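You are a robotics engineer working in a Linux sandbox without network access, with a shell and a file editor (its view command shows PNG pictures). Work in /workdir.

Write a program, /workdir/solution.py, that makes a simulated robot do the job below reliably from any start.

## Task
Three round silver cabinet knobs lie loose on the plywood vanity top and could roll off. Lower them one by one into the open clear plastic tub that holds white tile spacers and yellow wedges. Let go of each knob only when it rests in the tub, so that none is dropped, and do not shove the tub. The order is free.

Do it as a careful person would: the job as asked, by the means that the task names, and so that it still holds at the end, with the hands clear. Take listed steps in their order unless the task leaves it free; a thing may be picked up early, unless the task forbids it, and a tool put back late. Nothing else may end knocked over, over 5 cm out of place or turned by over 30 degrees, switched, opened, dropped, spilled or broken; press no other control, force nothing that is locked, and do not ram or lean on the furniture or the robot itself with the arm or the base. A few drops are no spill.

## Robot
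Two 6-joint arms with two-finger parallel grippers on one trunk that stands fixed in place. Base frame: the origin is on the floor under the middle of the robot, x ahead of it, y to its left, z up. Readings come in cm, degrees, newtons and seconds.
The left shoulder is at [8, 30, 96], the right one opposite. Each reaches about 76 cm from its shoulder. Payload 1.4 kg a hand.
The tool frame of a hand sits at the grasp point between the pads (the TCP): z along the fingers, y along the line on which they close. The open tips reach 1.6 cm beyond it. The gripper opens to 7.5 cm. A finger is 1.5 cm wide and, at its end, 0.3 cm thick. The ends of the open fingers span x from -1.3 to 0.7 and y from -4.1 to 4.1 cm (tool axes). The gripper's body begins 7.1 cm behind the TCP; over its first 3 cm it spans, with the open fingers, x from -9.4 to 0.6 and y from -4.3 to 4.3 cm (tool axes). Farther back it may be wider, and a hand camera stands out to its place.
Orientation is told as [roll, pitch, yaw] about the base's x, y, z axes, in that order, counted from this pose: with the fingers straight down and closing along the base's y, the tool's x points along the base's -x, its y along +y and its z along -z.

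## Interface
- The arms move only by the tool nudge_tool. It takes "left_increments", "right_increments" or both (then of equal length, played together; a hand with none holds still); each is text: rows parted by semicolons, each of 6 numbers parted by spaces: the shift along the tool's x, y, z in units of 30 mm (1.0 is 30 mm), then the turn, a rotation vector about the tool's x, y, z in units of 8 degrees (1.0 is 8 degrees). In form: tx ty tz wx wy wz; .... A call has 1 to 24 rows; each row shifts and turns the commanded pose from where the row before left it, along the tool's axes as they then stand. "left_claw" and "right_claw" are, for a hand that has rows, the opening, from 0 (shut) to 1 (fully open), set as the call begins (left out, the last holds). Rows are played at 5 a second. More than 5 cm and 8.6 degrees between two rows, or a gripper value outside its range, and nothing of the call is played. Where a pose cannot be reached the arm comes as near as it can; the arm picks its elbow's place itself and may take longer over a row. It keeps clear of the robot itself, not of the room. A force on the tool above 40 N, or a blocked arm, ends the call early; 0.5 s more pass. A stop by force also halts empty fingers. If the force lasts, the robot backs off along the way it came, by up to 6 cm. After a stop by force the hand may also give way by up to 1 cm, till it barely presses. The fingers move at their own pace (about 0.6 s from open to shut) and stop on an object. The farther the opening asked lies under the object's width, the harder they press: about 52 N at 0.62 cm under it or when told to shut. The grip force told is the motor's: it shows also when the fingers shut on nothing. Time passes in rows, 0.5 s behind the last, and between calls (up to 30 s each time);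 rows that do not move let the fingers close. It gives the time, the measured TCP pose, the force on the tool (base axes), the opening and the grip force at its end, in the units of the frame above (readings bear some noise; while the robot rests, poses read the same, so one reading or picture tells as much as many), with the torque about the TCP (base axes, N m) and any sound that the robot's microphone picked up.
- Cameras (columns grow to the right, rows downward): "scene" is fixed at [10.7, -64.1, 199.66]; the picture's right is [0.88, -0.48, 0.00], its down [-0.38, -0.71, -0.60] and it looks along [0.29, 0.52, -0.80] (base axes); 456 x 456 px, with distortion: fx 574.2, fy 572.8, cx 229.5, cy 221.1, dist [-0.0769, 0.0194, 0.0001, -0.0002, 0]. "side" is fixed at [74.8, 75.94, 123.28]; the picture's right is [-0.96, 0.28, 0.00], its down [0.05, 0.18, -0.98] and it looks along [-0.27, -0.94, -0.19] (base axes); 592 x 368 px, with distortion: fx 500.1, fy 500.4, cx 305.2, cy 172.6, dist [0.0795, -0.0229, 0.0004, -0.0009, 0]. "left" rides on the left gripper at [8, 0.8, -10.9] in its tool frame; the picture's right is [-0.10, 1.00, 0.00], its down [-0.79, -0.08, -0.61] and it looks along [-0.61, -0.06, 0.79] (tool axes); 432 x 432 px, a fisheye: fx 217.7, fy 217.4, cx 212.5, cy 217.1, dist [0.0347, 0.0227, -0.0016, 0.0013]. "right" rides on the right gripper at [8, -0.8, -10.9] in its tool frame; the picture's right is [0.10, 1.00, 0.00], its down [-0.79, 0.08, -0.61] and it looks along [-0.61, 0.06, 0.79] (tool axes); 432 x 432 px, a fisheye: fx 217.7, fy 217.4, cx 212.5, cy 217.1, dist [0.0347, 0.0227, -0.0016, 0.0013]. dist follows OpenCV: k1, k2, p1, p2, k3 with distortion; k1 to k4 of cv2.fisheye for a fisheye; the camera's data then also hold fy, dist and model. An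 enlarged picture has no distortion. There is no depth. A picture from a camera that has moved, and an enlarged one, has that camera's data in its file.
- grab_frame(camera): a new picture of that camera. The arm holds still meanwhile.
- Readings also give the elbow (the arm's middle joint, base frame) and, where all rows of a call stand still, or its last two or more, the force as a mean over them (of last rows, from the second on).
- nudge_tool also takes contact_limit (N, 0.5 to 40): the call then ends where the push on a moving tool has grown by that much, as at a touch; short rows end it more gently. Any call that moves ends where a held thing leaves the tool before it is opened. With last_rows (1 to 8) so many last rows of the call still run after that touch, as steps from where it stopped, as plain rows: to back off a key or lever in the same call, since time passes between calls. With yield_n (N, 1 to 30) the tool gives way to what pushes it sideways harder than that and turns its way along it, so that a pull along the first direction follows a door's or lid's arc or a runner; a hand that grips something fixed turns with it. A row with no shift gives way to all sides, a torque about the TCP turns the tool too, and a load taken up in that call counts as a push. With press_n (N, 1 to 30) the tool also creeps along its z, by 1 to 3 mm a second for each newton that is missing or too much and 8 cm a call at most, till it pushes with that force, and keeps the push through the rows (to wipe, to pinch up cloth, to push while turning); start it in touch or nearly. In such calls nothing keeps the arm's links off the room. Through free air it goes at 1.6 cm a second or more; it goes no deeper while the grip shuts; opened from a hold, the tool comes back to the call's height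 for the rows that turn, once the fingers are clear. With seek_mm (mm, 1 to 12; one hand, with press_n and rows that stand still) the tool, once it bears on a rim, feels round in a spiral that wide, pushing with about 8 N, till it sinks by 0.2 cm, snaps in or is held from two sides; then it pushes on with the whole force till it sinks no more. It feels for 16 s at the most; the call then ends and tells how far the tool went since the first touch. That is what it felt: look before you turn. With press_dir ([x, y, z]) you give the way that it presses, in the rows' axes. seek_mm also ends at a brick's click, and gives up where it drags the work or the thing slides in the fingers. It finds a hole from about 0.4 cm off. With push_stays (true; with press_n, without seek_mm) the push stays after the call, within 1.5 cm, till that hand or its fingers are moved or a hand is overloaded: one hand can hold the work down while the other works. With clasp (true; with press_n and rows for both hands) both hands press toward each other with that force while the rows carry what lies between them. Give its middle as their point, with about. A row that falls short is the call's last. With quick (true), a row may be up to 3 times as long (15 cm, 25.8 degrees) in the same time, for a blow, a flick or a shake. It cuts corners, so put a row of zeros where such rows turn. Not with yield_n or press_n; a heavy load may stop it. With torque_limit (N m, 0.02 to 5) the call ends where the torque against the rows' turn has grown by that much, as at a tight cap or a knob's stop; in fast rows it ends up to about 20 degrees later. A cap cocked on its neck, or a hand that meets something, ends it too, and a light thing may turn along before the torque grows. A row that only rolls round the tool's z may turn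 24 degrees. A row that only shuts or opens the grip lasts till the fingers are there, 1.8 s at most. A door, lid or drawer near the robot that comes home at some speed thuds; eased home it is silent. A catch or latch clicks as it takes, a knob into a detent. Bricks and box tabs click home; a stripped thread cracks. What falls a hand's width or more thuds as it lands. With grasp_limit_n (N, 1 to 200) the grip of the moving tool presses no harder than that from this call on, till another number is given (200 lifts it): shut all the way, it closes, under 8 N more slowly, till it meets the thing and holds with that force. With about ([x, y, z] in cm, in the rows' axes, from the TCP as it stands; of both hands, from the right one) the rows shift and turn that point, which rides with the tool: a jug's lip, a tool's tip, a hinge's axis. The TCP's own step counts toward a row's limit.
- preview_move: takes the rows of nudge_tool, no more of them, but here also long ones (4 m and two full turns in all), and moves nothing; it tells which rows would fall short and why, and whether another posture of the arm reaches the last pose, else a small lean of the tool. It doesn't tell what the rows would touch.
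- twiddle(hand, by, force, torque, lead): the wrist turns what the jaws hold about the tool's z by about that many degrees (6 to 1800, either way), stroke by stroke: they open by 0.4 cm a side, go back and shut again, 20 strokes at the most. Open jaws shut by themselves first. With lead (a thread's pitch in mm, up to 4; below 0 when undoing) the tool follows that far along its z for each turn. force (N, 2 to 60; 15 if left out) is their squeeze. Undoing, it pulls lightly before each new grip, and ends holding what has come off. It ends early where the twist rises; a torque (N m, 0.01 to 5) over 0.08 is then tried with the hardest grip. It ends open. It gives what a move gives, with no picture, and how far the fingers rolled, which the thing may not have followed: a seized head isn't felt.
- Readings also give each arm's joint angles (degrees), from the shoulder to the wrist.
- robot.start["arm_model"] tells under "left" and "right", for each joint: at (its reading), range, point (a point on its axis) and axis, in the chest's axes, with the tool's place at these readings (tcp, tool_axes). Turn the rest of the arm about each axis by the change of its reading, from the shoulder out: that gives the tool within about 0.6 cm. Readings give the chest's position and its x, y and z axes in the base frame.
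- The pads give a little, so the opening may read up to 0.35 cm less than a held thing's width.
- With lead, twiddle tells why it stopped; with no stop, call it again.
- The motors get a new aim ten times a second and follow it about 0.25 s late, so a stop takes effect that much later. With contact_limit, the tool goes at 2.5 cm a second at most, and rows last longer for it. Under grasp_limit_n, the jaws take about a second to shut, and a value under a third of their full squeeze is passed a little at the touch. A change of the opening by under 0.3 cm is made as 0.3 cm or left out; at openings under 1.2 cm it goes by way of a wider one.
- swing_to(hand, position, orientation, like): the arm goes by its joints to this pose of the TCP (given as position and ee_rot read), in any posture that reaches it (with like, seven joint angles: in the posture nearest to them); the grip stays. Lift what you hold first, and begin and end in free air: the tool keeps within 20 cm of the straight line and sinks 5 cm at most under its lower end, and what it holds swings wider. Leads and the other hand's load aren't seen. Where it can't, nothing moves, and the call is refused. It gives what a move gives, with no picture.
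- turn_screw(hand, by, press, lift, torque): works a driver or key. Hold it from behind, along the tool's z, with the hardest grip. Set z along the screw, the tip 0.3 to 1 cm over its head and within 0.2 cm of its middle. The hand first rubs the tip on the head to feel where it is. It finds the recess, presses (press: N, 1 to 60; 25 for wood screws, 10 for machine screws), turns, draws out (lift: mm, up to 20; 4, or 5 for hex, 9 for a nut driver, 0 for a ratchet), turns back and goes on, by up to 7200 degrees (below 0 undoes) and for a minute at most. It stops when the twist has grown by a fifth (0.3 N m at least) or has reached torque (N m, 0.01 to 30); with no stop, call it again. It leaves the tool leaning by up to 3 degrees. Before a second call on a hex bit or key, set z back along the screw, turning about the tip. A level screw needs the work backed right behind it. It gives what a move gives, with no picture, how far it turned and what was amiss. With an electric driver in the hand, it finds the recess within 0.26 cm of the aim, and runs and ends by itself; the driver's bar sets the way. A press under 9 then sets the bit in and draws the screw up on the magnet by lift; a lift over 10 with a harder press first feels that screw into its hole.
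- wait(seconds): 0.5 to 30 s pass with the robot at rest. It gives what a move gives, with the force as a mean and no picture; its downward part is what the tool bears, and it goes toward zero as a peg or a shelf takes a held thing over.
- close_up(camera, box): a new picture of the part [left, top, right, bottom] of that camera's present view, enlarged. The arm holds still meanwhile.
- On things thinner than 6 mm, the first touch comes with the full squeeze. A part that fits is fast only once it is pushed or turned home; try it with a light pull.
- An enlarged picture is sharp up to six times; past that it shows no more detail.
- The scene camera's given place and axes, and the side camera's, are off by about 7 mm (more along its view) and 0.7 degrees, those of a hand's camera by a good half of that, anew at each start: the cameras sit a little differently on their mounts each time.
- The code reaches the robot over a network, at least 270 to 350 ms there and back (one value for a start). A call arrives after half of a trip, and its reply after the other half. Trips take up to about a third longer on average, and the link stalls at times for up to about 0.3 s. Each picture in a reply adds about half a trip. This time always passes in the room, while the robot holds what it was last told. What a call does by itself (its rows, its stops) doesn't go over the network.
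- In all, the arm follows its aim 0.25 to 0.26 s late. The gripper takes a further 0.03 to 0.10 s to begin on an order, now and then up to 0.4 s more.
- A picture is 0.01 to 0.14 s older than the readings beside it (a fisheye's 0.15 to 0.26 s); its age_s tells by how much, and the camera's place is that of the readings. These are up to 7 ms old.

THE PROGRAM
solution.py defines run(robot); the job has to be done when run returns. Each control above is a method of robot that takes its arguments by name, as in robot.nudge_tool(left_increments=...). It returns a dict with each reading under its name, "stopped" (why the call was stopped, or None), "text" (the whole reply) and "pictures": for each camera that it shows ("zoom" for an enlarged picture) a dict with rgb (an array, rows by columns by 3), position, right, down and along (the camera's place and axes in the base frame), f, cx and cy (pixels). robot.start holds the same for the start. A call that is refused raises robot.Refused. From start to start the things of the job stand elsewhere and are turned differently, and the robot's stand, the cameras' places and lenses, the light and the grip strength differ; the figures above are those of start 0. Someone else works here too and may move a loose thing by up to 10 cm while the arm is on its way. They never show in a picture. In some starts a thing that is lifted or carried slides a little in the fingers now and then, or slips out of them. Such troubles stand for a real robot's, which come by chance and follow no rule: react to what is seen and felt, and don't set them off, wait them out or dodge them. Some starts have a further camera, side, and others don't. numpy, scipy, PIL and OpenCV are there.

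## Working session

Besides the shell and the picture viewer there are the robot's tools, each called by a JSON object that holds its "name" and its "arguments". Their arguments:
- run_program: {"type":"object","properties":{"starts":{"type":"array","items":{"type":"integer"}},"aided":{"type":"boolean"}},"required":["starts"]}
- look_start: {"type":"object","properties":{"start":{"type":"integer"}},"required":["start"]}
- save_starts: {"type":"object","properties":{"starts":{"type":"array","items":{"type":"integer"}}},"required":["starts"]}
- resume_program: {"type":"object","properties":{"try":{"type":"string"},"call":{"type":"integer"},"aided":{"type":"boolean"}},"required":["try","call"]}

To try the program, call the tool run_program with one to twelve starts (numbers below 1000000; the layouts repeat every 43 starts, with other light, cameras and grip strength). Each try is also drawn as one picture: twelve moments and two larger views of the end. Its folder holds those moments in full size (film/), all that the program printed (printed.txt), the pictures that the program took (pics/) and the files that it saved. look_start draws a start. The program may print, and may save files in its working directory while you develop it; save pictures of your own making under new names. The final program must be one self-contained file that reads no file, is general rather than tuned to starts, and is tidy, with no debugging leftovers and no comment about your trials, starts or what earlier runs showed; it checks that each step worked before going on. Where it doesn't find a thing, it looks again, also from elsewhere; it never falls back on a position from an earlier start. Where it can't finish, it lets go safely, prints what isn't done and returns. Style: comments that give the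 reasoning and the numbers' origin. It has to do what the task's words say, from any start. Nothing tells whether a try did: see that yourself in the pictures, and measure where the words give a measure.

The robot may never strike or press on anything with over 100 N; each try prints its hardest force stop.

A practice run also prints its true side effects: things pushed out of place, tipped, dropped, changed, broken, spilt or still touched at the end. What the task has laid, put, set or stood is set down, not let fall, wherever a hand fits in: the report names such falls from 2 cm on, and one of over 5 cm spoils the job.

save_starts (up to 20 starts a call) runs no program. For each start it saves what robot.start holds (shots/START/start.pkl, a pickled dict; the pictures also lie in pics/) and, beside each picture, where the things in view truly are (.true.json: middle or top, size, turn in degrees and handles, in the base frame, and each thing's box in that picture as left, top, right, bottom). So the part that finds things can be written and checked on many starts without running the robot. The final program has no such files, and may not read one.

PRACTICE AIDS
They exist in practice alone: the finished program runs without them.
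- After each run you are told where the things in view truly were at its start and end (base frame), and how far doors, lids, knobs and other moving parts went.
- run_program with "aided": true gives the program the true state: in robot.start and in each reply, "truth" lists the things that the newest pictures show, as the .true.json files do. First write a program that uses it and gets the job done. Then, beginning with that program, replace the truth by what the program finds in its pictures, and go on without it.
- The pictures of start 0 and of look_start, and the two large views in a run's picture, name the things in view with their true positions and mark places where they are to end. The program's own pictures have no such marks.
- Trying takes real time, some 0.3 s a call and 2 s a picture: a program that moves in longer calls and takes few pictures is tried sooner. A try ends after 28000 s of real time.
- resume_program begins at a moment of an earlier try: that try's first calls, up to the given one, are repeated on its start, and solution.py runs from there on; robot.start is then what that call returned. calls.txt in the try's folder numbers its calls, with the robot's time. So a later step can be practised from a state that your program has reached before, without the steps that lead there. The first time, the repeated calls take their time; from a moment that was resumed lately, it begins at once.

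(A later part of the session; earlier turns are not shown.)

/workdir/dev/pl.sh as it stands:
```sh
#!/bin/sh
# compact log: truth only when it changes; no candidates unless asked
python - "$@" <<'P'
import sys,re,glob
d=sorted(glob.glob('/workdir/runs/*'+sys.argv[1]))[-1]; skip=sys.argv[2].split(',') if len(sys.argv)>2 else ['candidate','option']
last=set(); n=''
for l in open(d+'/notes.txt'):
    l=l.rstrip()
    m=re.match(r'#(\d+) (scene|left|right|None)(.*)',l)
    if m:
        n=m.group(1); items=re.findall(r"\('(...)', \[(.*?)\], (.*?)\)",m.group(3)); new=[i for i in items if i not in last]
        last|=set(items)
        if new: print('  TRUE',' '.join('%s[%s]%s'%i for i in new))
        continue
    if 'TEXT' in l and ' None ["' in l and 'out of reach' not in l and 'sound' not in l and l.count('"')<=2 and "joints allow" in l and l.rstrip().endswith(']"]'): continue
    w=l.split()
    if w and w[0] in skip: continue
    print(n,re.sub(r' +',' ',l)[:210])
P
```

{"name": "run_program", "arguments": {"starts": [231,234,239,241,242,243,244,245,235,236,237,238], "aided": true}}

```text
start 231: the program ran to its end; ended at 483 s after 311 calls; force stops 0; side effects: none; picture: runs/054_start231/film.png
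truly, at the start (base frame, cm): cabinet knob middle [51.5, 21.1, 90.8], turned -64.0 degrees; clear plastic tub middle [66.0, -7.1, 93.5], turned -15.0 degrees; cabinet knob middle [49.4, -13.9, 90.8], turned 79.0 degrees; cabinet knob middle [53.7, -5.7, 90.8], turned 66.0 degrees; construction screw middle [50.9, -24.5, 90.4], turned -88.0 degrees; construction screw middle [50.9, -24.5, 91.2], turned 92.0 degrees; construction screw middle [50.9, -24.5, 92.0], turned -88.0 degrees; construction screw middle [50.9, -24.5, 92.8], turned 91.0 degrees; construction screw middle [50.9, -24.5, 93.6], turned -88.0 degrees; construction screw middle [52.0, -25.1, 90.4], turned 92.0 degrees; construction screw middle [52.0, -25.1, 91.2], turned -88.0 degrees; construction screw middle [52.0, -25.1, 92.0], turned 92.0 degrees; construction screw middle [52.0, -25.1, 92.8], turned -88.0 degrees; construction screw middle [52.0, -25.1, 93.6], turned 91.0 degrees; construction screw middle [53.0, -24.4, 91.2], turned 92.0 degrees; construction screw middle [53.0, -24.4, 92.0], turned -88.0 degrees
truly, at the end (base frame, cm): cabinet knob middle [67.8, -3.8, 93.7], turned -114.0 degrees; clear plastic tub middle [66.0, -7.1, 93.5], turned -15.0 degrees; cabinet knob middle [68.9, -8.0, 93.9], turned 153.0 degrees; cabinet knob middle [65.8, -9.6, 93.5], turned 43.0 degrees; construction screw middle [50.9, -24.5, 93.6], turned -88.0 degrees; construction screw middle [50.9, -24.5, 92.8], turned 91.0 degrees; construction screw middle [50.9, -24.5, 92.0], turned -88.0 degrees; construction screw middle [50.9, -24.5, 91.2], turned 92.0 degrees; construction screw middle [50.9, -24.5, 90.4], turned -88.0 degrees; construction screw middle [52.0, -25.1, 93.6], turned 91.0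 degrees; construction screw middle [52.0, -25.1, 92.8], turned -88.0 degrees; construction screw middle [52.0, -25.1, 92.0], turned 92.0 degrees; bit holder middle [53.6, -26.5, 94.7], turned -88.0 degrees; construction screw middle [52.0, -25.1, 91.2], turned -88.0 degrees; construction screw middle [52.0, -25.1, 90.4], turned 92.0 degrees; construction screw middle [53.0, -24.4, 93.6], turned -89.0 degrees
truly, parts that move: left chest top drawer slides from 0 (shut) to 412 (open) mm: 0 at the start, 0 to 0 on the way, 0 at the end; screw box lid turns from 0 (shut) to 168 (open) degrees: -0 at the start, -0 to -0 on the way, -0 at the end
Setback: the knob is not where it was.
Setback: a knob slipped out of the fingers.
Setback: a knob slipped out of the fingers.
3 of 3 knobs were set down in the tub.

start 234: the program ran to its end; ended at 314 s after 183 calls; force stops 0; side effects: none; picture: runs/054_start234/film.png
truly, at the start (base frame, cm): cabinet knob middle [47.4, 18.4, 90.8], turned -32.0 degrees; clear plastic tub middle [64.3, 1.2, 93.5], turned -90.0 degrees; cabinet knob middle [47.4, 0.4, 90.8], turned 84.0 degrees; cabinet knob middle [62.9, 11.7, 90.8], turned -71.0 degrees; construction screw middle [50.9, -19.5, 90.4], turned -88.0 degrees; construction screw middle [50.9, -19.5, 91.2], turned 92.0 degrees; construction screw middle [50.9, -19.5, 92.0], turned -88.0 degrees; construction screw middle [50.9, -19.5, 92.8], turned 91.0 degrees; construction screw middle [52.0, -20.1, 91.2], turned -88.0 degrees; construction screw middle [50.9, -19.5, 93.6], turned -88.0 degrees; construction screw middle [52.0, -20.1, 92.0], turned 92.0 degrees; construction screw middle [52.0, -20.1, 92.8], turned -88.0 degrees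; construction screw middle [52.0, -20.1, 93.6], turned 91.0 degrees; construction screw middle [53.0, -19.4, 90.4], turned -89.0 degrees; construction screw middle [53.0, -19.4, 91.2], turned 92.0 degrees; construction screw middle [53.0, -19.4, 92.0], turned -88.0 degrees
truly, at the end (base frame, cm): cabinet knob middle [64.3, 0.8, 93.5], turned -16.0 degrees; clear plastic tub middle [64.3, 1.2, 93.5], turned -90.0 degrees; cabinet knob middle [67.3, 5.0, 93.9], turned 65.0 degrees; cabinet knob middle [68.5, 0.5, 93.6], turned -6.0 degrees; construction screw middle [50.9, -19.5, 93.6], turned -88.0 degrees; construction screw middle [50.9, -19.5, 92.8], turned 91.0 degrees; construction screw middle [50.9, -19.5, 92.0], turned -88.0 degrees; construction screw middle [52.0, -20.1, 93.6], turned 91.0 degrees
truly, parts that move: screw box lid turns from 0 (shut) to 168 (open) degrees: -0 at the start, -0 to -0 on the way, -0 at the end
Setback: the knob is not where it was.
3 of 3 knobs were set down in the tub.

start 239: the program ran to its end; ended at 371 s after 216 calls; force stops 0; side effects: none; picture: runs/054_start239/film.png
truly, at the start (base frame, cm): cabinet knob middle [43.5, 10.5, 90.8], turned 167.0 degrees; clear plastic tub middle [56.7, 3.2, 93.5], turned -97.0 degrees; cabinet knob middle [42.3, -6.6, 90.8], turned 170.0 degrees; cabinet knob middle [37.4, 20.0, 90.8], turned -58.0 degrees; construction screw middle [40.9, -19.5, 90.4], turned -88.0 degrees; construction screw middle [40.9, -19.5, 91.2], turned 92.0 degrees; construction screw middle [42.0, -20.1, 90.4], turned 92.0 degrees; construction screw middle [40.9, -19.5, 92.0], turned -88.0 degrees; construction screw middle [42.0, -20.1, 91.2], turned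 -88.0 degrees; construction screw middle [42.0, -20.1, 92.0], turned 92.0 degrees; construction screw middle [40.9, -19.5, 92.8], turned 91.0 degrees; construction screw middle [42.0, -20.1, 92.8], turned -88.0 degrees; construction screw middle [40.9, -19.5, 93.6], turned -88.0 degrees; construction screw middle [42.0, -20.1, 93.6], turned 91.0 degrees; bit holder middle [43.6, -21.5, 94.7], turned -88.0 degrees; construction screw middle [43.0, -19.4, 92.0], turned -88.0 degrees
truly, at the end (base frame, cm): cabinet knob middle [56.1, 0.0, 93.9], turned 122.0 degrees; clear plastic tub middle [56.7, 3.2, 93.5], turned -97.0 degrees; cabinet knob middle [59.8, 3.7, 93.6], turned 33.0 degrees; cabinet knob middle [56.2, 3.9, 93.7], turned -48.0 degrees; construction screw middle [40.9, -19.5, 93.6], turned -88.0 degrees; bit holder middle [43.6, -21.5, 94.7], turned -88.0 degrees; construction screw middle [40.9, -19.5, 92.8], turned 91.0 degrees; construction screw middle [42.0, -20.1, 93.6], turned 91.0 degrees; construction screw middle [40.9, -19.5, 92.0], turned -88.0 degrees; construction screw middle [42.0, -20.1, 92.8], turned -88.0 degrees; screw box middle [43.5, -19.7, 98.0], turned -88.0 degrees; construction screw middle [43.0, -19.4, 93.6], turned -89.0 degrees; construction screw middle [43.0, -19.4, 92.8], turned 92.0 degrees; construction screw middle [43.0, -19.4, 92.0], turned -88.0 degrees; construction screw middle [44.0, -20.0, 93.6], turned 92.0 degrees; construction screw middle [44.0, -20.0, 92.8], turned -88.0 degrees
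Setback: a knob slipped out of the fingers.
Setback: a knob slipped out of the fingers.
3 of 3 knobs were set down in the tub.

start 241: the program ran to its end; ended at 362 s after 218 calls; force stops 0; side effects: none; picture: runs/054_start241/film.png
truly, at the start (base frame, cm): cabinet knob middle [46.4, 17.6, 90.8], turned -91.0 degrees; clear plastic tub middle [60.3, -2.2, 93.5], turned 3.0 degrees; cabinet knob middle [44.4, -3.3, 90.8], turned 138.0 degrees; cabinet knob middle [41.4, 6.1, 90.8], turned 133.0 degrees; construction screw middle [45.9, -24.5, 90.4], turned -88.0 degrees; construction screw middle [45.9, -24.5, 91.2], turned 92.0 degrees; construction screw middle [45.9, -24.5, 92.0], turned -88.0 degrees; construction screw middle [45.9, -24.5, 92.8], turned 91.0 degrees; construction screw middle [47.0, -25.1, 90.4], turned 92.0 degrees; construction screw middle [45.9, -24.5, 93.6], turned -88.0 degrees; construction screw middle [47.0, -25.1, 91.2], turned -88.0 degrees; construction screw middle [47.0, -25.1, 92.0], turned 92.0 degrees; construction screw middle [47.0, -25.1, 92.8], turned -88.0 degrees; construction screw middle [47.0, -25.1, 93.6], turned 91.0 degrees; construction screw middle [48.0, -24.4, 90.4], turned -89.0 degrees; construction screw middle [48.0, -24.4, 91.2], turned 92.0 degrees
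truly, at the end (base frame, cm): cabinet knob middle [60.7, 0.2, 93.5], turned -137.0 degrees; clear plastic tub middle [60.3, -2.2, 93.5], turned 3.0 degrees; cabinet knob middle [60.7, -4.1, 93.7], turned 99.0 degrees; cabinet knob middle [63.4, -2.4, 93.8], turned 177.0 degrees; construction screw middle [45.9, -24.5, 93.6], turned -88.0 degrees; construction screw middle [45.9, -24.5, 92.8], turned 91.0 degrees; construction screw middle [45.9, -24.5, 92.0], turned -88.0 degrees; construction screw middle [45.9, -24.5, 91.2], turned 92.0 degrees; construction screw middle [47.0, -25.1, 93.6], turned 91.0 degrees; construction screw middle [47.0, -25.1, 92.8], turned -88.0 degrees; construction screw middle [45.9, -24.5, 90.4], turned -88.0 degrees; bit holder middle [48.6, -26.5, 94.7], turned -88.0 degrees; construction screw middle [47.0, -25.1, 92.0], turned 92.0 degrees; construction screw middle [47.0, -25.1, 91.2], turned -88.0 degrees; construction screw middle [47.0, -25.1, 90.4], turned 92.0 degrees; screw box middle [48.5, -24.7, 98.0], turned -88.0 degrees
truly, parts that move: screw box lid turns from 0 (shut) to 168 (open) degrees: -0 at the start, -0 to -0 on the way, -0 at the end
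Setback: a knob slipped out of the fingers.
3 of 3 knobs were set down in the tub.

start 242: the program ran to its end; ended at 309 s after 184 calls; force stops 0; side effects: none; picture: runs/054_start242/film.png
truly, at the start (base frame, cm): cabinet knob middle [54.4, 18.8, 90.8], turned -123.0 degrees; clear plastic tub middle [55.9, -8.6, 93.5], turned 2.0 degrees; cabinet knob middle [37.0, -9.8, 90.8], turned -59.0 degrees; cabinet knob middle [51.6, 8.1, 90.8], turned -64.0 degrees; construction screw middle [40.9, -24.5, 90.4], turned -88.0 degrees; construction screw middle [40.9, -24.5, 91.2], turned 92.0 degrees; construction screw middle [40.9, -24.5, 92.0], turned -88.0 degrees; construction screw middle [40.9, -24.5, 92.8], turned 91.0 degrees; construction screw middle [42.0, -25.1, 91.2], turned -88.0 degrees; construction screw middle [42.0, -25.1, 92.0], turned 92.0 degrees; construction screw middle [40.9, -24.5, 93.6], turned -88.0 degrees; construction screw middle [42.0, -25.1, 92.8], turned -88.0 degrees; construction screw middle [42.0, -25.1, 93.6], turned 91.0 degrees; bit holder middle [43.6, -26.5, 94.7], turned -88.0 degrees; construction screw middle [43.0, -24.4, 90.4], turned -89.0 degrees; construction screw middle [43.0, -24.4, 92.0], turned -88.0 degrees
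truly, at the end (base frame, cm): cabinet knob middle [59.5, -8.5, 93.9], turned -119.0 degrees; clear plastic tub middle [55.9, -8.6, 93.5], turned 2.0 degrees; cabinet knob middle [56.3, -11.0, 93.6], turned -111.0 degrees; cabinet knob middle [56.2, -6.2, 93.5], turned -77.0 degrees; construction screw middle [40.9, -24.5, 93.6], turned -88.0 degrees; construction screw middle [40.9, -24.5, 92.0], turned -88.0 degrees; bit holder middle [43.6, -26.5, 94.7], turned -88.0 degrees; construction screw middle [42.0, -25.1, 92.8], turned -88.0 degrees; construction screw middle [42.0, -25.1, 90.4], turned 92.0 degrees; screw box middle [43.5, -24.7, 98.0], turned -88.0 degrees; construction screw middle [43.0, -24.4, 93.6], turned -89.0 degrees; construction screw middle [43.0, -24.4, 92.0], turned -88.0 degrees; construction screw middle [44.0, -25.0, 92.8], turned -88.0 degrees; construction screw middle [43.0, -24.4, 90.4], turned -89.0 degrees; construction screw middle [44.0, -25.0, 90.4], turned 92.0 degrees; screw box lid middle [43.5, -24.7, 107.3], turned to -0.0 degrees (shut 0.0, open 168.0)
truly, parts that move: left chest top drawer slides from 0 (shut) to 412 (open) mm: 0 at the start, 0 to 0 on the way, 0 at the end; screw box lid turns from 0 (shut) to 168 (open) degrees: -0 at the start, -0 to -0 on the way, -0 at the end
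3 of 3 knobs were set down in the tub.

start 243: the program ran to its end; ended at 433 s after 280 calls; force stops 0; side effects: none; picture: runs/054_start243/film.png
truly, at the start (base frame, cm): cabinet knob middle [53.4, 18.6, 90.8], turned -55.0 degrees; clear plastic tub middle [66.5, -4.3, 93.5], turned -90.0 degrees; cabinet knob middle [54.2, -11.2, 90.8], turned 118.0 degrees; cabinet knob middle [61.9, 8.0, 90.8], turned -137.0 degrees; construction screw middle [52.0, -25.1, 90.4], turned 92.0 degrees; construction screw middle [53.0, -24.4, 90.4], turned -89.0 degrees; construction screw middle [53.0, -24.4, 91.2], turned 92.0 degrees; construction screw middle [53.0, -24.4, 92.0], turned -88.0 degrees; bit holder middle [53.6, -26.5, 94.7], turned -88.0 degrees; construction screw middle [54.0, -25.0, 90.4], turned 92.0 degrees; construction screw middle [54.0, -25.0, 91.2], turned -88.0 degrees; construction screw middle [54.0, -25.0, 92.0], turned 92.0 degrees; construction screw middle [54.0, -25.0, 92.8], turned -88.0 degrees; screw box middle [53.5, -24.7, 98.0], turned -88.0 degrees; construction screw middle [55.0, -24.3, 90.4], turned -88.0 degrees; construction screw middle [55.0, -24.3, 91.2], turned 91.0 degrees
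truly, at the end (base frame, cm): cabinet knob middle [70.0, -5.1, 93.7], turned -70.0 degrees; clear plastic tub middle [66.5, -4.3, 93.5], turned -90.0 degrees; cabinet knob middle [69.0, -1.6, 93.8], turned 131.0 degrees; cabinet knob middle [66.2, -4.3, 93.6], turned -148.0 degrees; bit holder middle [53.6, -26.5, 94.7], turned -88.0 degrees; construction screw middle [52.0, -25.1, 90.4], turned 92.0 degrees; screw box middle [53.5, -24.7, 98.0], turned -88.0 degrees; construction screw middle [53.0, -24.4, 92.0], turned -88.0 degrees
truly, parts that move: screw box lid turns from 0 (shut) to 168 (open) degrees: -0 at the start, -0 to -0 on the way, -0 at the end; left chest top drawer slides from 0 (shut) to 412 (open) mm: 0 at the start, 0 to 0 on the way, 0 at the end
3 of 3 knobs were set down in the tub.

start 244: the program ran to its end; ended at 448 s after 292 calls; force stops 0; side effects: none; picture: runs/054_start244/film.png
truly, at the start (base frame, cm): cabinet knob middle [57.4, 16.8, 90.8], turned 33.0 degrees; clear plastic tub middle [65.8, -8.6, 93.5], turned 113.0 degrees; cabinet knob middle [49.2, -4.0, 90.8], turned -160.0 degrees; cabinet knob middle [51.4, 9.7, 90.8], turned 96.0 degrees; construction screw middle [50.9, -24.5, 92.8], turned 91.0 degrees; construction screw middle [50.9, -24.5, 93.6], turned -88.0 degrees; construction screw middle [52.0, -25.1, 93.6], turned 91.0 degrees; construction screw middle [53.0, -24.4, 93.6], turned -89.0 degrees; bit holder middle [53.6, -26.5, 94.7], turned -88.0 degrees; construction screw middle [54.0, -25.0, 93.6], turned 92.0 degrees; screw box middle [53.5, -24.7, 98.0], turned -88.0 degrees; construction screw middle [55.0, -24.3, 90.4], turned -88.0 degrees; construction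 screw middle [55.0, -24.3, 93.6], turned -88.0 degrees; construction screw middle [56.1, -24.9, 90.4], turned 92.0 degrees; construction screw middle [56.1, -24.9, 91.2], turned -88.0 degrees; construction screw middle [56.1, -24.9, 92.8], turned -88.0 degrees
truly, at the end (base frame, cm): cabinet knob middle [65.3, -9.7, 93.6], turned -5.0 degrees; clear plastic tub middle [65.8, -8.6, 93.5], turned 113.0 degrees; cabinet knob middle [64.5, -6.0, 93.9], turned -171.0 degrees; cabinet knob middle [68.6, -7.4, 93.7], turned 66.0 degrees; construction screw middle [50.9, -24.5, 93.6], turned -88.0 degrees; construction screw middle [50.9, -24.5, 92.8], turned 91.0 degrees; construction screw middle [50.9, -24.5, 92.0], turned -88.0 degrees; construction screw middle [50.9, -24.5, 91.2], turned 92.0 degrees; construction screw middle [52.0, -25.1, 93.6], turned 91.0 degrees; construction screw middle [52.0, -25.1, 92.8], turned -88.0 degrees; construction screw middle [50.9, -24.5, 90.4], turned -88.0 degrees; construction screw middle [52.0, -25.1, 92.0], turned 92.0 degrees; bit holder middle [53.6, -26.5, 94.7], turned -88.0 degrees; construction screw middle [52.0, -25.1, 91.2], turned -88.0 degrees; construction screw middle [52.0, -25.1, 90.4], turned 92.0 degrees; screw box middle [53.5, -24.7, 98.0], turned -88.0 degrees
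truly, parts that move: screw box lid turns from 0 (shut) to 168 (open) degrees: -0 at the start, -0 to -0 on the way, -0 at the end; left chest top drawer slides from 0 (shut) to 412 (open) mm: 0 at the start, 0 to 0 on the way, 0 at the end
Setback: the knob may have been moved.
Setback: the knob may have been moved.
3 of 3 knobs were set down in the tub.

start 245: the program ran to its end; ended at 275 s after 174 calls; force stops 0; side effects: none; picture: runs/054_start245/film.png
truly, at the start (base frame, cm): cabinet knob middle [56.1, 17.0, 90.8], turned 75.0 degrees; clear plastic tub middle [60.8, 5.1, 93.5], turned -105.0 degrees; cabinet knob middle [44.9, 4.8, 90.8], turned -16.0 degrees; cabinet knob middle [47.7, 20.8, 90.8], turned 133.0 degrees; construction screw middle [45.9, -19.5, 90.4], turned -88.0 degrees; construction screw middle [45.9, -19.5, 91.2], turned 92.0 degrees; construction screw middle [45.9, -19.5, 92.0], turned -88.0 degrees; construction screw middle [45.9, -19.5, 92.8], turned 91.0 degrees; construction screw middle [47.0, -20.1, 90.4], turned 92.0 degrees; construction screw middle [45.9, -19.5, 93.6], turned -88.0 degrees; construction screw middle [47.0, -20.1, 91.2], turned -88.0 degrees; construction screw middle [47.0, -20.1, 92.0], turned 92.0 degrees; construction screw middle [47.0, -20.1, 92.8], turned -88.0 degrees; construction screw middle [47.0, -20.1, 93.6], turned 91.0 degrees; construction screw middle [48.0, -19.4, 90.4], turned -89.0 degrees; construction screw middle [48.0, -19.4, 91.2], turned 92.0 degrees
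truly, at the end (base frame, cm): cabinet knob middle [63.4, 4.2, 93.6], turned 141.0 degrees; clear plastic tub middle [60.8, 5.1, 93.5], turned -105.0 degrees; cabinet knob middle [60.1, 2.1, 93.9], turned -24.0 degrees; cabinet knob middle [60.1, 6.1, 93.7], turned 137.0 degrees; construction screw middle [45.9, -19.5, 93.6], turned -88.0 degrees; construction screw middle [45.9, -19.5, 92.8], turned 91.0 degrees; bit holder middle [48.6, -21.5, 94.7], turned -88.0 degrees; construction screw middle [47.0, -20.1, 93.6], turned 91.0 degrees; construction screw middle [45.9, -19.5, 91.2], turned 92.0 degrees; construction screw middle [47.0, -20.1, 92.8], turned -88.0 degrees; construction screw middle [45.9, -19.5, 90.4], turned -88.0 degrees; screw box middle [48.5, -19.7, 98.0], turned -88.0 degrees; construction screw middle [48.0, -19.4, 93.6], turned -89.0 degrees; construction screw middle [48.0, -19.4, 92.8], turned 92.0 degrees; construction screw middle [48.0, -19.4, 92.0], turned -88.0 degrees; construction screw middle [49.0, -20.0, 93.6], turned 92.0 degrees
3 of 3 knobs were set down in the tub.

start 235: the program ran to its end; ended at 273 s after 170 calls; force stops 0; side effects: none; picture: runs/054_start235/film.png
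truly, at the start (base frame, cm): cabinet knob middle [55.7, 21.9, 90.8], turned 16.0 degrees; clear plastic tub middle [61.3, 6.7, 93.5], turned 20.0 degrees; cabinet knob middle [48.2, 6.7, 90.8], turned -96.0 degrees; cabinet knob middle [41.9, 13.8, 90.8], turned 108.0 degrees; construction screw middle [45.9, -14.5, 90.4], turned -88.0 degrees; construction screw middle [45.9, -14.5, 91.2], turned 92.0 degrees; construction screw middle [45.9, -14.5, 92.0], turned -88.0 degrees; construction screw middle [45.9, -14.5, 92.8], turned 91.0 degrees; construction screw middle [47.0, -15.1, 90.4], turned 92.0 degrees; construction screw middle [47.0, -15.1, 91.2], turned -88.0 degrees; construction screw middle [45.9, -14.5, 93.6], turned -88.0 degrees; construction screw middle [47.0, -15.1, 92.0], turned 92.0 degrees; construction screw middle [47.0, -15.1, 92.8], turned -88.0 degrees; construction screw middle [47.0, -15.1, 93.6], turned 91.0 degrees; bit holder middle [48.6, -16.5, 94.7], turned -88.0 degrees; construction screw middle [48.0, -14.4, 90.4], turned -89.0 degrees
truly, at the end (base frame, cm): cabinet knob middle [61.1, 8.3, 93.6], turned 40.0 degrees; clear plastic tub middle [61.3, 6.7, 93.5], turned 20.0 degrees; cabinet knob middle [64.3, 7.7, 93.9], turned -91.0 degrees; cabinet knob middle [62.1, 4.3, 93.6], turned 85.0 degrees
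3 of 3 knobs were set down in the tub.

start 236: the program ran to its end; ended at 351 s after 220 calls; force stops 0; side effects: none; picture: runs/054_start236/film.png
truly, at the start (base frame, cm): cabinet knob middle [39.7, 31.4, 90.8], turned 11.0 degrees; clear plastic tub middle [57.3, 2.8, 93.5], turned 7.0 degrees; cabinet knob middle [42.5, -0.8, 90.8], turned -125.0 degrees; cabinet knob middle [45.1, 8.0, 90.8], turned 36.0 degrees; construction screw middle [40.9, -19.5, 90.4], turned -88.0 degrees; construction screw middle [40.9, -19.5, 91.2], turned 92.0 degrees; construction screw middle [42.0, -20.1, 90.4], turned 92.0 degrees; construction screw middle [40.9, -19.5, 92.0], turned -88.0 degrees; construction screw middle [42.0, -20.1, 91.2], turned -88.0 degrees; construction screw middle [42.0, -20.1, 92.0], turned 92.0 degrees; construction screw middle [40.9, -19.5, 92.8], turned 91.0 degrees; construction screw middle [42.0, -20.1, 92.8], turned -88.0 degrees; construction screw middle [40.9, -19.5, 93.6], turned -88.0 degrees; construction screw middle [42.0, -20.1, 93.6], turned 91.0 degrees; bit holder middle [43.6, -21.5, 94.7], turned -88.0 degrees; construction screw middle [43.0, -19.4, 91.2], turned 92.0 degrees
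truly, at the end (base frame, cm): cabinet knob middle [60.0, 2.3, 92.8], turned -1.0 degrees; clear plastic tub middle [57.3, 2.8, 93.5], turned 7.0 degrees; cabinet knob middle [57.3, 4.8, 93.8], turned -82.0 degrees; cabinet knob middle [58.1, -0.7, 92.4], turned 5.0 degrees; bit holder middle [43.6, -21.5, 94.7], turned -88.0 degrees; construction screw middle [40.9, -19.5, 93.6], turned -88.0 degrees; construction screw middle [40.9, -19.5, 92.8], turned 91.0 degrees; construction screw middle [42.0, -20.1, 93.6], turned 91.0 degrees; construction screw middle [40.9, -19.5, 92.0], turned -88.0 degrees; construction screw middle [40.9, -19.5, 91.2], turned 92.0 degrees; construction screw middle [40.9, -19.5, 90.4], turned -88.0 degrees; screw box middle [43.5, -19.7, 98.0], turned -88.0 degrees; construction screw middle [43.0, -19.4, 93.6], turned -89.0 degrees; construction screw middle [44.0, -20.0, 93.6], turned 92.0 degrees; screw box lid middle [43.5, -19.7, 107.3], turned to -0.0 degrees (shut 0.0, open 168.0); construction screw middle [45.0, -19.3, 93.6], turned -88.0 degrees
truly, parts that move: left chest top drawer slides from 0 (shut) to 412 (open) mm: 0 at the start, 0 to 0 on the way, 0 at the end; screw box lid turns from 0 (shut) to 168 (open) degrees: -0 at the start, -0 to -0 on the way, -0 at the end
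Setback: the knob did not come to rest on the wedges.
Setback: the knob did not come to rest on the wedges.
3 of 3 knobs were set down in the tub.

start 237: the program ran to its end; ended at 302 s after 187 calls; force stops 0; side effects: none; picture: runs/054_start237/film.png
truly, at the start (base frame, cm): cabinet knob middle [60.3, 19.9, 90.8], turned 38.0 degrees; clear plastic tub middle [63.8, 1.7, 93.5], turned 107.0 degrees; cabinet knob middle [61.0, -12.1, 90.8], turned 22.0 degrees; cabinet knob middle [46.8, -6.1, 90.8], turned -173.0 degrees; construction screw middle [50.9, -24.5, 92.0], turned -88.0 degrees; construction screw middle [50.9, -24.5, 92.8], turned 91.0 degrees; construction screw middle [50.9, -24.5, 93.6], turned -88.0 degrees; construction screw middle [52.0, -25.1, 93.6], turned 91.0 degrees; construction screw middle [53.0, -24.4, 93.6], turned -89.0 degrees; bit holder middle [53.6, -26.5, 94.7], turned -88.0 degrees; screw box middle [53.5, -24.7, 98.0], turned -88.0 degrees; construction screw middle [55.0, -24.3, 90.4], turned -88.0 degrees; construction screw middle [55.0, -24.3, 93.6], turned -88.0 degrees; construction screw middle [56.1, -24.9, 90.4], turned 92.0 degrees; construction screw middle [56.1, -24.9, 91.2], turned -88.0 degrees; construction screw middle [56.1, -24.9, 92.0], turned 92.0 degrees
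truly, at the end (base frame, cm): cabinet knob middle [67.0, 2.8, 93.7], turned 53.0 degrees; clear plastic tub middle [63.8, 1.7, 93.5], turned 107.0 degrees; cabinet knob middle [63.5, 3.9, 93.8], turned 50.0 degrees; cabinet knob middle [62.9, -0.2, 93.7], turned 163.0 degrees; construction screw middle [50.9, -24.5, 93.6], turned -88.0 degrees; construction screw middle [50.9, -24.5, 92.8], turned 91.0 degrees; construction screw middle [50.9, -24.5, 92.0], turned -88.0 degrees; construction screw middle [50.9, -24.5, 91.2], turned 92.0 degrees; construction screw middle [50.9, -24.5, 90.4], turned -88.0 degrees; construction screw middle [52.0, -25.1, 93.6], turned 91.0 degrees; bit holder middle [53.6, -26.5, 94.7], turned -88.0 degrees; construction screw middle [53.0, -24.4, 93.6], turned -89.0 degrees; screw box middle [53.5, -24.7, 98.0], turned -88.0 degrees
truly, parts that move: screw box lid turns from 0 (shut) to 168 (open) degrees: -0 at the start, -0 to -0 on the way, -0 at the end
3 of 3 knobs were set down in the tub.

start 238: the program ran to its end; ended at 368 s after 215 calls; force stops 0; side effects: none; picture: runs/054_start238/film.png
truly, at the start (base frame, cm): cabinet knob middle [54.9, 16.5, 90.8], turned -24.0 degrees; clear plastic tub middle [56.3, 0.3, 93.5], turned -99.0 degrees; cabinet knob middle [48.3, -14.7, 90.8], turned -126.0 degrees; cabinet knob middle [38.9, 7.8, 90.8], turned -172.0 degrees; construction screw middle [40.9, -24.5, 90.4], turned -88.0 degrees; construction screw middle [40.9, -24.5, 91.2], turned 92.0 degrees; construction screw middle [40.9, -24.5, 92.0], turned -88.0 degrees; construction screw middle [42.0, -25.1, 90.4], turned 92.0 degrees; construction screw middle [40.9, -24.5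, 92.8], turned 91.0 degrees; construction screw middle [42.0, -25.1, 91.2], turned -88.0 degrees; construction screw middle [42.0, -25.1, 92.0], turned 92.0 degrees; construction screw middle [40.9, -24.5, 93.6], turned -88.0 degrees; construction screw middle [42.0, -25.1, 92.8], turned -88.0 degrees; construction screw middle [42.0, -25.1, 93.6], turned 91.0 degrees; construction screw middle [43.0, -24.4, 90.4], turned -89.0 degrees; bit holder middle [43.6, -26.5, 94.7], turned -88.0 degrees
truly, at the end (base frame, cm): cabinet knob middle [55.5, 1.1, 93.7], turned -25.0 degrees; clear plastic tub middle [56.3, 0.3, 93.5], turned -99.0 degrees; cabinet knob middle [56.0, -2.7, 93.9], turned -151.0 degrees; cabinet knob middle [59.2, 2.7, 93.9], turned -164.0 degrees; bit holder middle [43.6, -26.5, 94.7], turned -88.0 degrees; construction screw middle [40.9, -24.5, 93.6], turned -88.0 degrees; construction screw middle [42.0, -25.1, 93.6], turned 91.0 degrees; construction screw middle [42.0, -25.1, 92.8], turned -88.0 degrees; construction screw middle [40.9, -24.5, 91.2], turned 92.0 degrees; construction screw middle [40.9, -24.5, 90.4], turned -88.0 degrees; screw box middle [43.5, -24.7, 98.0], turned -88.0 degrees; construction screw middle [43.0, -24.4, 93.6], turned -89.0 degrees; construction screw middle [43.0, -24.4, 92.8], turned 92.0 degrees; construction screw middle [44.0, -25.0, 93.6], turned 92.0 degrees; construction screw middle [43.0, -24.4, 92.0], turned -88.0 degrees; construction screw middle [43.0, -24.4, 90.4], turned -89.0 degrees
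truly, parts that move: screw box lid turns from 0 (shut) to 168 (open) degrees: -0 at the start, -0 to -0 on the way, -0 at the end
Setback: the knob may have been moved.
3 of 3 knobs were set down in the tub.
```

```bash
cd /workdir && dev/pl.sh 054_start236 candidate,option,ways,via,sight,pick,rim,shut,box | cut -c1-170 | head -170
```

```text
  TRUE cab[39.7, 31.4, 90.8]0 cle[57.3, 2.8, 93.5]7.0 cab[42.5, -0.8, 90.8]0 cab[45.1, 8.0, 90.8]0
1  mount left True [ 0.9 -0.18 -0.08]
5  mount right True [ 0.13 -0.37 0.36]
11  tub scene <[57.63 1.88 89.6 ] yaw8 ax[0. 0.]> 0.67
14  task <[45.27 6.85 89.6 ] yaw-0 ax[ 0. -0.]> left None [ 3. -0. 3.29] 0 61.24
14  task <[39.45 30.28 89.6 ] yaw-0 ax[ 0. -0.]> left None [ 0. -2.4 2.97] 0 60.27
14  task <[42.8 -2.06 89.6 ] yaw-0 ax[ 0. -0.]> left None [0. 2.4 2.88] 0 57.40
17  learnt [-0.27 -1.35 0.18] [ 1.08 -0.9 -1.26]
20  learnt [-0.31 -1.39 0.29] [ 1.52 -0.42 -1.77]
  TRUE cab[45.1, 8.0, 92.2]2
32  held [-0.21 -0. -0.15] 0.15 0.36 2.91
32  drop [ 0. -2.4 2.97] <[57.99 -0.54 92.9 ] h-79 t50.5> <[ 57.89 -0.5 100.72] h-74 t55.0> 1.66
  TRUE cab[55.1, 8.9, 102.2]15
36  held [-0.18 0.02 -0.16] 0.39 0.35 2.88
37  tub sight <[57.3 1.3 88.97] yaw6 ax[ 1.4 -1.7]> 0.68 <[57.63 1.88 89.6 ] yaw8 ax[0. 0.]> <[ 55.55 7.29 100.93] h-73 t54.7> 1.50
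37  learnt [-0.2 -0.53 0.69] [ 1.02 -1.5 -1.38]
37  drop [ 0. -2.4 2.97] <[57.9 -0.59 92.94] h-79 t52.0> <[ 57.79 -0.55 100.77] h-74 t56.5> 1.46
  TRUE cab[57.3, 0.8, 101.5]15
39  tub sight <[57.69 1.79 89.85] yaw6 ax[-0. 0.4]> 0.61 <[57.63 1.88 89.6 ] yaw6 ax[0. 0.]> <[ 57.82 -0.23 100.86] h-74 t56.5> 0.90
39  learnt [-0.25 -0.51 0.42] [ 1.04 -1.15 -1.32]
39  drop [ 0. -2.4 2.97] <[57.9 -0.59 92.94] h-79 t52.0> <[ 57.79 -0.55 100.77] h-74 t56.5> 1.45
  TRUE cab[57.5, 0.5, 98.7]12
42  tub sight <[57.56 1.86 89.61] yaw6 ax[ 0.1 -0.4]> 0.67 <[57.63 1.88 89.6 ] yaw6 ax[0. 0.]> <[57.8 -0.52 97.82] h-75 t54.4> 0.00
42  learnt [-0.19 -0.44 0.43] [ 1. -1.52 -1.32]
  TRUE cab[57.5, 0.4, 96.9]10
44  tub sight <[57.59 1.87 89.6 ] yaw6 ax[0.1 0. ]> 0.64 <[57.63 1.88 89.6 ] yaw6 ax[0. 0.]> <[57.79 -0.6 95.96] h-77 t53.5> 0.00
44  learnt [-0.16 -0.43 0.42] [ 0.94 -1.53 -1.24]
45  held [-0.2 -0. -0.12] 0.46 0.35 2.88
45  lower [57.82 -0.6 95.96] [ 0.01 -0.4 -0.28] 2.96 0.00
45  lower [57.76 -0.81 95.34] [ 0.06 -0.18 -0.64] 2.35 0.10
45  lower [57.66 -0.79 94.39] [ 0.13 -0.19 -0.47] 1.41 0.00
45  lower [57.67 -0.73 93.87] [ 0.1 -0.25 -0.43] 0.90 -0.02
45  lower [57.74 -0.81 93.87] [ 0.01 -0.16 -0.73] 0.90 0.06
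45  lower [57.63 -0.8 93.08] [ 0.11 -0.16 -0.24] 0.13 0.02
45  lower [57.68 -0.79 93.12] [ 0.05 -0.17 -0.48] 0.17 0.01
45  lower [57.88 -0.96 93.02] [-0.16 0.01 -0.58] 0.06 0.24
  TRUE cab[57.9, -0.7, 92.4]78
56  stowed <[57.9 -1.06 92.85] yaw-55 ax[-2.6 9.2]> <[57.9 -0.88 93.03] h-58 t69.1> 0.34
57  look 0
63  tub scene <[57.86 0.88 89.6 ] yaw10 ax[0. 0.]> 0.29
63  stayed 54.50 0.00
65  task <[39.44 30.28 89.6 ] yaw-0 ax[ 0. -0.]> left None [ 3. -0. 3.29] 0 61.30
65  task <[42.8 -2.06 89.6 ] yaw-0 ax[ 0. -0.]> left None [0. 2.4 2.88] 0 57.48
68  learnt [-0.47 -1.2 0.55] [ 1.56 -1.03 -1.99]
  TRUE cab[39.8, 31.5, 92.6]3
80  held [-0.21 0. -0.2 ] 0.09 0.45 2.97
80  drop [ 3. -0. 3.29] <[60.64 2.19 93.09] h-9 t44.5> <[ 60.55 2.25 100.61] h-11 t51.3> 1.45
  TRUE cab[52.4, 5.1, 101.3]11
83  held [-0.15 0. -0.27] 0.54 0.30 2.94
84  tub sight <[56.77 1.38 90.39] yaw6 ax[1. 3.8]> 0.26 <[57.63 1.88 89.6 ] yaw6 ax[0. 0.]> <[ 52.57 3.87 100.54] h-11 t51.5> 1.50
85  stayed 54.25 0.00
85  drop [ 3. -0. 3.29] <[60.73 2.18 93.1 ] h-9 t44.5> <[ 60.64 2.23 100.61] h-11 t51.3> 1.44
  TRUE cab[60.2, 3.2, 101.6]11
87  tub sight <[58.52 2.24 88.89] yaw8 ax[-0.4 -3. ]> 0.18 <[57.63 1.88 89.6 ] yaw6 ax[0. 0.]> <[ 60.4 2.15 100.93] h-11 t51.7> 1.50
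87  drop [ 3. -0. 3.29] <[60.73 2.18 93.1 ] h-9 t44.5> <[ 60.64 2.23 100.61] h-11 t51.3> 1.44
  TRUE cab[60.5, 3.3, 98.9]8
90  tub sight <[57.85 2.04 89.31] yaw7 ax[-2.6 -1.8]> 0.20 <[57.63 1.88 89.6 ] yaw6 ax[0. 0.]> <[60.67 2.24 98.19] h-10 t49.0> 1.50
  TRUE cab[60.6, 3.2, 96.8]6
92  tub sight <[57.07 1.61 90.3 ] yaw6 ax[0.2 3.9]> 0.22 <[57.63 1.88 89.6 ] yaw6 ax[0. 0.]> <[60.72 2.17 96.13] h-10 t47.0> 1.50
93  held [-0.15 0.01 -0.24] 0.17 0.35 2.94
93  lower [60.72 2.17 96.13] [ 0.25 0.21 -0.4 ] 2.96 0.00
93  lower [60.76 2.25 95.19] [ 0.19 0.14 -0.45] 2.04 0.02
93  lower [60.73 2.23 94.46] [ 0.19 0.17 -0.4 ] 1.33 0.00
93  lower [60.74 2.25 93.98] [ 0.17 0.16 -0.36] 0.85 0.02
93  lower [60.75 2.26 93.94] [ 0.14 0.16 -0.6 ] 0.81 0.04
93  lower [60.76 2.28 93.94] [ 0.12 0.15 -0.87] 0.81 0.05
93  lower [60.85 2.18 93.92] [ 0.01 0.25 -1.13] 0.79 0.17
93  lower [60.92 2.13 93.89] [-0.07 0.31 -1.36] 0.76 0.24
93  lower [60.97 2.12 93.55] [-0.13 0.33 -1.27] 0.42 0.30
93 >> Setback: the knob did not come to rest on the wedges.
  TRUE cab[39.9, 31.5, 96.3]9 cab[58.0, -0.7, 92.4]77
108  tub scene <[57.87 0.88 89.6 ] yaw10 ax[0. 0.]> 0.23
108  stayed 63.31 0.00
108  drop [0. 2.4 2.88] <[57.42 4.26 92.61] h11 t40.0> <[ 57.35 4.31 100.53] h6 t46.2> 0.89
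  TRUE cab[49.1, 4.8, 101.3]8
111  held [-0.12 -0. -0.27] 1.46 0.37 2.91
112  tub sight <[56.36 1.5 90.78] yaw7 ax[1.3 2.9]> 0.14 <[57.63 1.88 89.6 ] yaw6 ax[0. 0.]> <[ 49.16 3.56 100.71] h5 t46.3> 1.50
112  drop [0. 2.4 2.88] <[57.47 4.27 92.65] h11 t40.0> <[ 57.39 4.32 100.57] h6 t46.2> 0.90
  TRUE cab[57.1, 5.1, 101.5]9
114  tub sight <[55.7 1.71 91.27] yaw3 ax[3.9 2.7]> 0.14 <[57.63 1.88 89.6 ] yaw6 ax[0. 0.]> <[ 57.17 4.1 100.91] h6 t46.8> 1.50
114  drop [0. 2.4 2.88] <[57.47 4.27 92.65] h11 t40.0> <[ 57.39 4.32 100.57] h6 t46.2> 0.90
  TRUE cab[57.4, 5.4, 98.6]6
117  tub sight <[56.25 1.84 90.99] yaw6 ax[1.8 4.5]> 0.13 <[57.63 1.88 89.6 ] yaw6 ax[0. 0.]> <[57.44 4.36 98.05] h7 t44.1> 1.50
  TRUE cab[57.4, 5.4, 96.6]4
119  tub sight <[56.11 1.89 90.84] yaw5 ax[2.3 4.6]> 0.16 <[57.63 1.88 89.6 ] yaw6 ax[0. 0.]> <[57.43 4.38 95.98] h9 t42.5> 1.50
120  held [-0.13 0.02 -0.23] 0.47 0.35 2.91
120  lower [57.44 4.39 95.98] [ 0.24 0.08 -0.56] 3.25 0.00
120  lower [57.46 4.32 94.91] [ 0.18 0.16 -0.49] 2.20 0.02
120  lower [57.4 4.29 94.27] [ 0.22 0.21 -0.58] 1.57 -0.01
120  lower [57.38 4.39 93.5 ] [ 0.21 0.12 -0.34] 0.83 0.01
120  lower [57.43 4.26 93.46] [ 0.15 0.27 -0.58] 0.78 0.04
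120  lower [57.45 4.27 93.44] [ 0.11 0.26 -0.82] 0.76 0.07
120  lower [57.53 4.29 93.44] [ 0.02 0.25 -1.07] 0.76 0.15
120  lower [57.7 4.28 93.37] [-0.17 0.27 -1.26] 0.69 0.32
120 >> Setback: the knob did not come to rest on the wedges.
  TRUE cab[39.8, 31.4, 96.0]10 cab[58.1, -0.7, 92.4]77
134  tub scene <[57.89 0.88 89.6 ] yaw10 ax[0. 0.]> 0.24
134  stayed 63.38 0.00
134  drop [ 3. -0. 3.29] <[60.71 2.15 93.15] h-9 t44.5> <[ 60.62 2.2 100.66] h-11 t51.3> 1.43
  TRUE cab[52.5, 5.0, 101.4]11
137  held [-0.09 0.01 -0.26] 0.57 0.32 2.88
138  tub sight <[56.55 1.55 90.5 ] yaw6 ax[1.3 4.4]> 0.24 <[57.63 1.88 89.6 ] yaw6 ax[0. 0.]> <[ 52.63 3.75 100.74] h-11 t51.3> 1.50
138  drop [ 3. -0. 3.29] <[60.77 2.15 93.17] h-9 t44.5> <[ 60.67 2.21 100.68] h-11 t51.3> 1.43
  TRUE cab[60.2, 3.1, 101.6]12
140  tub sight <[59.05 2.53 88.64] yaw6 ax[-0.8 -1.7]> 0.13 <[57.63 1.88 89.6 ] yaw6 ax[0. 0.]> <[ 60.48 1.97 101.01] h-11 t51.5> 1.50
140  drop [ 3. -0. 3.29] <[60.77 2.15 93.17] h-9 t44.5> <[ 60.67 2.21 100.68] h-11 t51.3> 1.43
  TRUE cab[60.5, 3.3, 98.9]9
143  tub sight <[58.01 2.33 89.19] yaw6 ax[-3.4 -2. ]> 0.17 <[57.63 1.88 89.6 ] yaw6 ax[0. 0.]> <[60.72 2.24 98.29] h-10 t49.0> 1.50
  TRUE cab[60.5, 3.3, 96.8]7
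146  tub sight <[56.71 1.75 90.45] yaw7 ax[2.2 2.5]> 0.20 <[57.63 1.88 89.6 ] yaw6 ax[0. 0.]> <[60.68 2.17 96.22] h-10 t46.9> 1.50
147  held [-0.1 0.01 -0.24] 0.08 0.42 2.88
147  lower [60.68 2.17 96.22] [ 0.37 0.22 -0.42] 2.98 0.00
147  lower [60.69 2.22 95.43] [ 0.34 0.18 -0.62] 2.21 0.01
147  lower [60.69 2.18 94.7 ] [ 0.32 0.24 -0.64] 1.50 0.03
147  lower [60.78 2.1 94.29] [ 0.2 0.32 -0.72] 1.10 0.14
147  lower [60.78 2.12 93.61] [ 0.19 0.31 -0.41] 0.44 0.14
147  lower [60.82 2.1 93.66] [ 0.14 0.34 -0.66] 0.48 0.13
147  lower [60.94 2.06 93.54] [ 0.01 0.39 -0.74] 0.36 0.20
  TRUE cab[61.0, 2.6, 93.3]29
157  stowed <[60.88 2.06 93.38] yaw-9 ax[-4.8 3.2]> <[61.08 2.94 94.93] h-31 t69.3> 0.18
158  look 0
164  tub scene <[57.89 0.84 89.6 ] yaw10 ax[0. 0.]> 0.20
164  stayed 58.81 0.00
165  task <[42.79 -2.06 89.6 ] yaw-0 ax[ 0. -0.]> left None [0. 1.6 2.9] 0 57.91
169  learnt [-0.16 -1.21 0.18] [ 1.51 -0.35 -1.94]
  TRUE cab[42.5, -0.8, 92.2]2
186  held [-0.3 -0.01 -0.1 ] 0.06 0.45 3.03
186  drop [0. 1.6 2.9] <[57.28 3.48 92.66] h1 t38.5> <[ 57.21 3.52 100.57] h-3 t45.5> 0.88
  TRUE cab[49.2, 5.3, 101.7]7
190  held [-0.29 -0.01 -0.12] 0.38 0.43 3.03
191  tub sight <[55.68 1.95 90.66] yaw9 ax[3. 2.1]> 0.20 <[57.63 1.88 89.6 ] yaw6 ax[0. 0.]> <[ 49.35 4.09 100.59] h-3 t45.6> 1.50
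192  stayed 57.31 0.00
192  drop [0. 1.6 2.9] <[57.3 3.47 92.65] h1 t38.5> <[ 57.23 3.52 100.55] h-3 t45.5> 0.89
  TRUE cab[56.7, 4.4, 101.9]7
194  tub sight <[58.98 3.12 88.4 ] yaw11 ax[-3.8 -3.3]> 0.17 <[57.63 1.88 89.6 ] yaw6 ax[0. 0.]> <[ 56.9 3.41 100.81] h-3 t46.0> 1.50
194  drop [0. 1.6 2.9] <[57.3 3.47 92.65] h1 t38.5> <[ 57.23 3.52 100.55] h-3 t45.5> 0.89
  TRUE cab[57.2, 4.5, 98.8]4
197  tub sight <[58.74 2.98 88.58] yaw10 ax[-2.4 -2.9]> 0.15 <[57.63 1.88 89.6 ] yaw6 ax[0. 0.]> <[57.35 3.51 97.79] h-2 t43.0> 1.50
  TRUE cab[57.2, 4.6, 96.9]2
199  tub sight <[56.47 2.08 90.37] yaw10 ax[3.2 1.3]> 0.15 <[57.63 1.88 89.6 ] yaw6 ax[0. 0.]> <[57.26 3.58 95.89] h-1 t41.3> 1.50
200  held [-0.29 -0.01 -0.12] 0.24 0.39 3.03
200  lower [57.26 3.59 95.88] [ 0.27 0.13 -0.46] 3.20 0.00
200  lower [57.32 3.57 94.88] [ 0.2 0.15 -0.46] 2.22 0.04
200  lower [57.33 3.53 94.26] [ 0.16 0.2 -0.59] 1.61 0.04
200  lower [57.33 3.56 93.56] [ 0.14 0.2 -0.43] 0.91 0.04
200  lower [57.26 3.56 93.25] [ 0.19 0.2 -0.42] 0.60 0.00
200  lower [57.25 3.51 93.19] [ 0.2 0.25 -0.56] 0.54 -0.00
200  lower [57.27 3.57 93.02] [ 0.16 0.21 -0.59] 0.37 0.03
200  lower [57.33 3.56 93.01] [ 0.1 0.23 -0.78] 0.36 0.08
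200  lower [57.42 3.53 92.93] [-0.01 0.25 -0.9 ] 0.28 0.17
200  lower [57.45 3.54 92.94] [-0.05 0.25 -1.11] 0.29 0.21
  TRUE cab[60.0, 2.3, 92.8]45 cab[57.3, 4.8, 93.8]9
212  stowed <[57.59 3.54 92.81] yaw42 ax[0.9 0.6]> <[57.48 3.71 92.67] yaw0 ax[-4.7 7.2]> 0.51
213  look 0
219  tub scene <[57.9 0.84 89.6 ] yaw10 ax[0. 0.]> 0.18
219  stayed 48.62 0.00
220 >> 3 of 3 knobs were set down in the tub.
```

```bash
cd /workdir && sed -n 490,560p src/e_job.py
```

```text
            raise Setback("the knob did not come to rest on the wedges")

    def stow(self, arm):
        barred = []
        # The touch comes within 0.4 cm of the expected height, unless the wedges have been shifted.
        for tolerance in (0.4, 0.55, 0.7, 0.85):
            try:
                barred.append(self.choose_spot(arm, barred))
                if self.look_into_tub(arm, barred[-1]):
                    barred[-1] = self.choose_spot(arm, barred[:-1])  # the hand's error is known better now
                elif len(barred) == 1 and not tub_stayed(self.scene.look(), self.room.tub):
                    raise Setback("the tub is not seen where it was")
                self.lower_into_tub(arm, barred[-1], tolerance)
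                break
            except Setback as setback:
                if arm.held is None:
                    raise
                print(f"Setback: {setback}.")
            # Back where the knob came from, the arm is out of the cameras' way.
            self.go_back(arm)
            tub = self.room.tub
            if not self.find_tub(self.scene, self.scene.look()):
                self.find_tub(arm, arm.look())
            if self.room.tub is not tub:
                barred = []
        else:
            raise Setback("the knob could not be set down in the tub")
        knob = arm.hand @ arm.held
        arm.open(RELEASE_OPENING)
        self.room.stowed.append(self.room.tub.inverse() @ knob)
        self.get_clear(arm)
        self.sight_stowed(arm, knob)
        note("look", self.scene.close_up(self.room.tub.at, 11) and 0)

    def sight_stowed(self, arm, knob):
        """See where the knob just released has settled, so that the next ones keep off it."""
        level = UP * (lowest_point(knob) - TOP)
        guesses = [guess.moved(level) for guess in attitudes(knob)]
        seen, quality = match_knob(arm.close_up(knob.place(KNOB_MIDDLE), 4), guesses, 1.2, (0.95, 1.0, 1.05))
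        note("stowed", knob, seen, quality)
        if quality > KNOB_MATCH and apart(seen, knob) < 2.5:
            self.room.stowed[-1] = self.room.tub.inverse() @ seen


def run(robot):
    Job(robot).run()
```

```bash
cd /workdir && sed -n 44,60p runs/054_start236/calls.txt; cat dev/sp.py | head -30; python dev/sp.py 3 054_start236 11 45 56 57 158 213
```

```text
44 77.3 s grab_frame
45 78.2 s close_up
46 79.7 s nudge_tool
47 80.9 s nudge_tool
48 82.0 s nudge_tool
49 83.0 s nudge_tool
50 84.0 s nudge_tool
51 85.0 s nudge_tool
52 86.0 s nudge_tool
53 87.4 s nudge_tool
54 89.8 s nudge_tool
55 91.1 s nudge_tool
56 91.4 s close_up
57 93.4 s close_up
58 95.5 s nudge_tool
59 100.1 s nudge_tool
60 104.5 s nudge_tool
from lib import *
import sys
def calls(run):
    d=sorted(glob.glob('/workdir/runs/*'+run))[-1]
    return [e for e in pickle.load(open(d+'/log.pkl','rb')) if e[0]!='note']
if __name__=='__main__':
    ims=[]; run=None
    for a in sys.argv[2:]:
        if 'start' in a: L=calls(a); run=a; continue
        for p in L[int(a)][2]['pictures'].values():
            im=cv2.resize(np.ascontiguousarray(p['rgb']),(480,480)); cv2.putText(im,run+' #'+a,(5,20),0,0.6,(0,255,0),2); ims.append(im)
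    save('a.png',tile(ims,int(sys.argv[1])))
```

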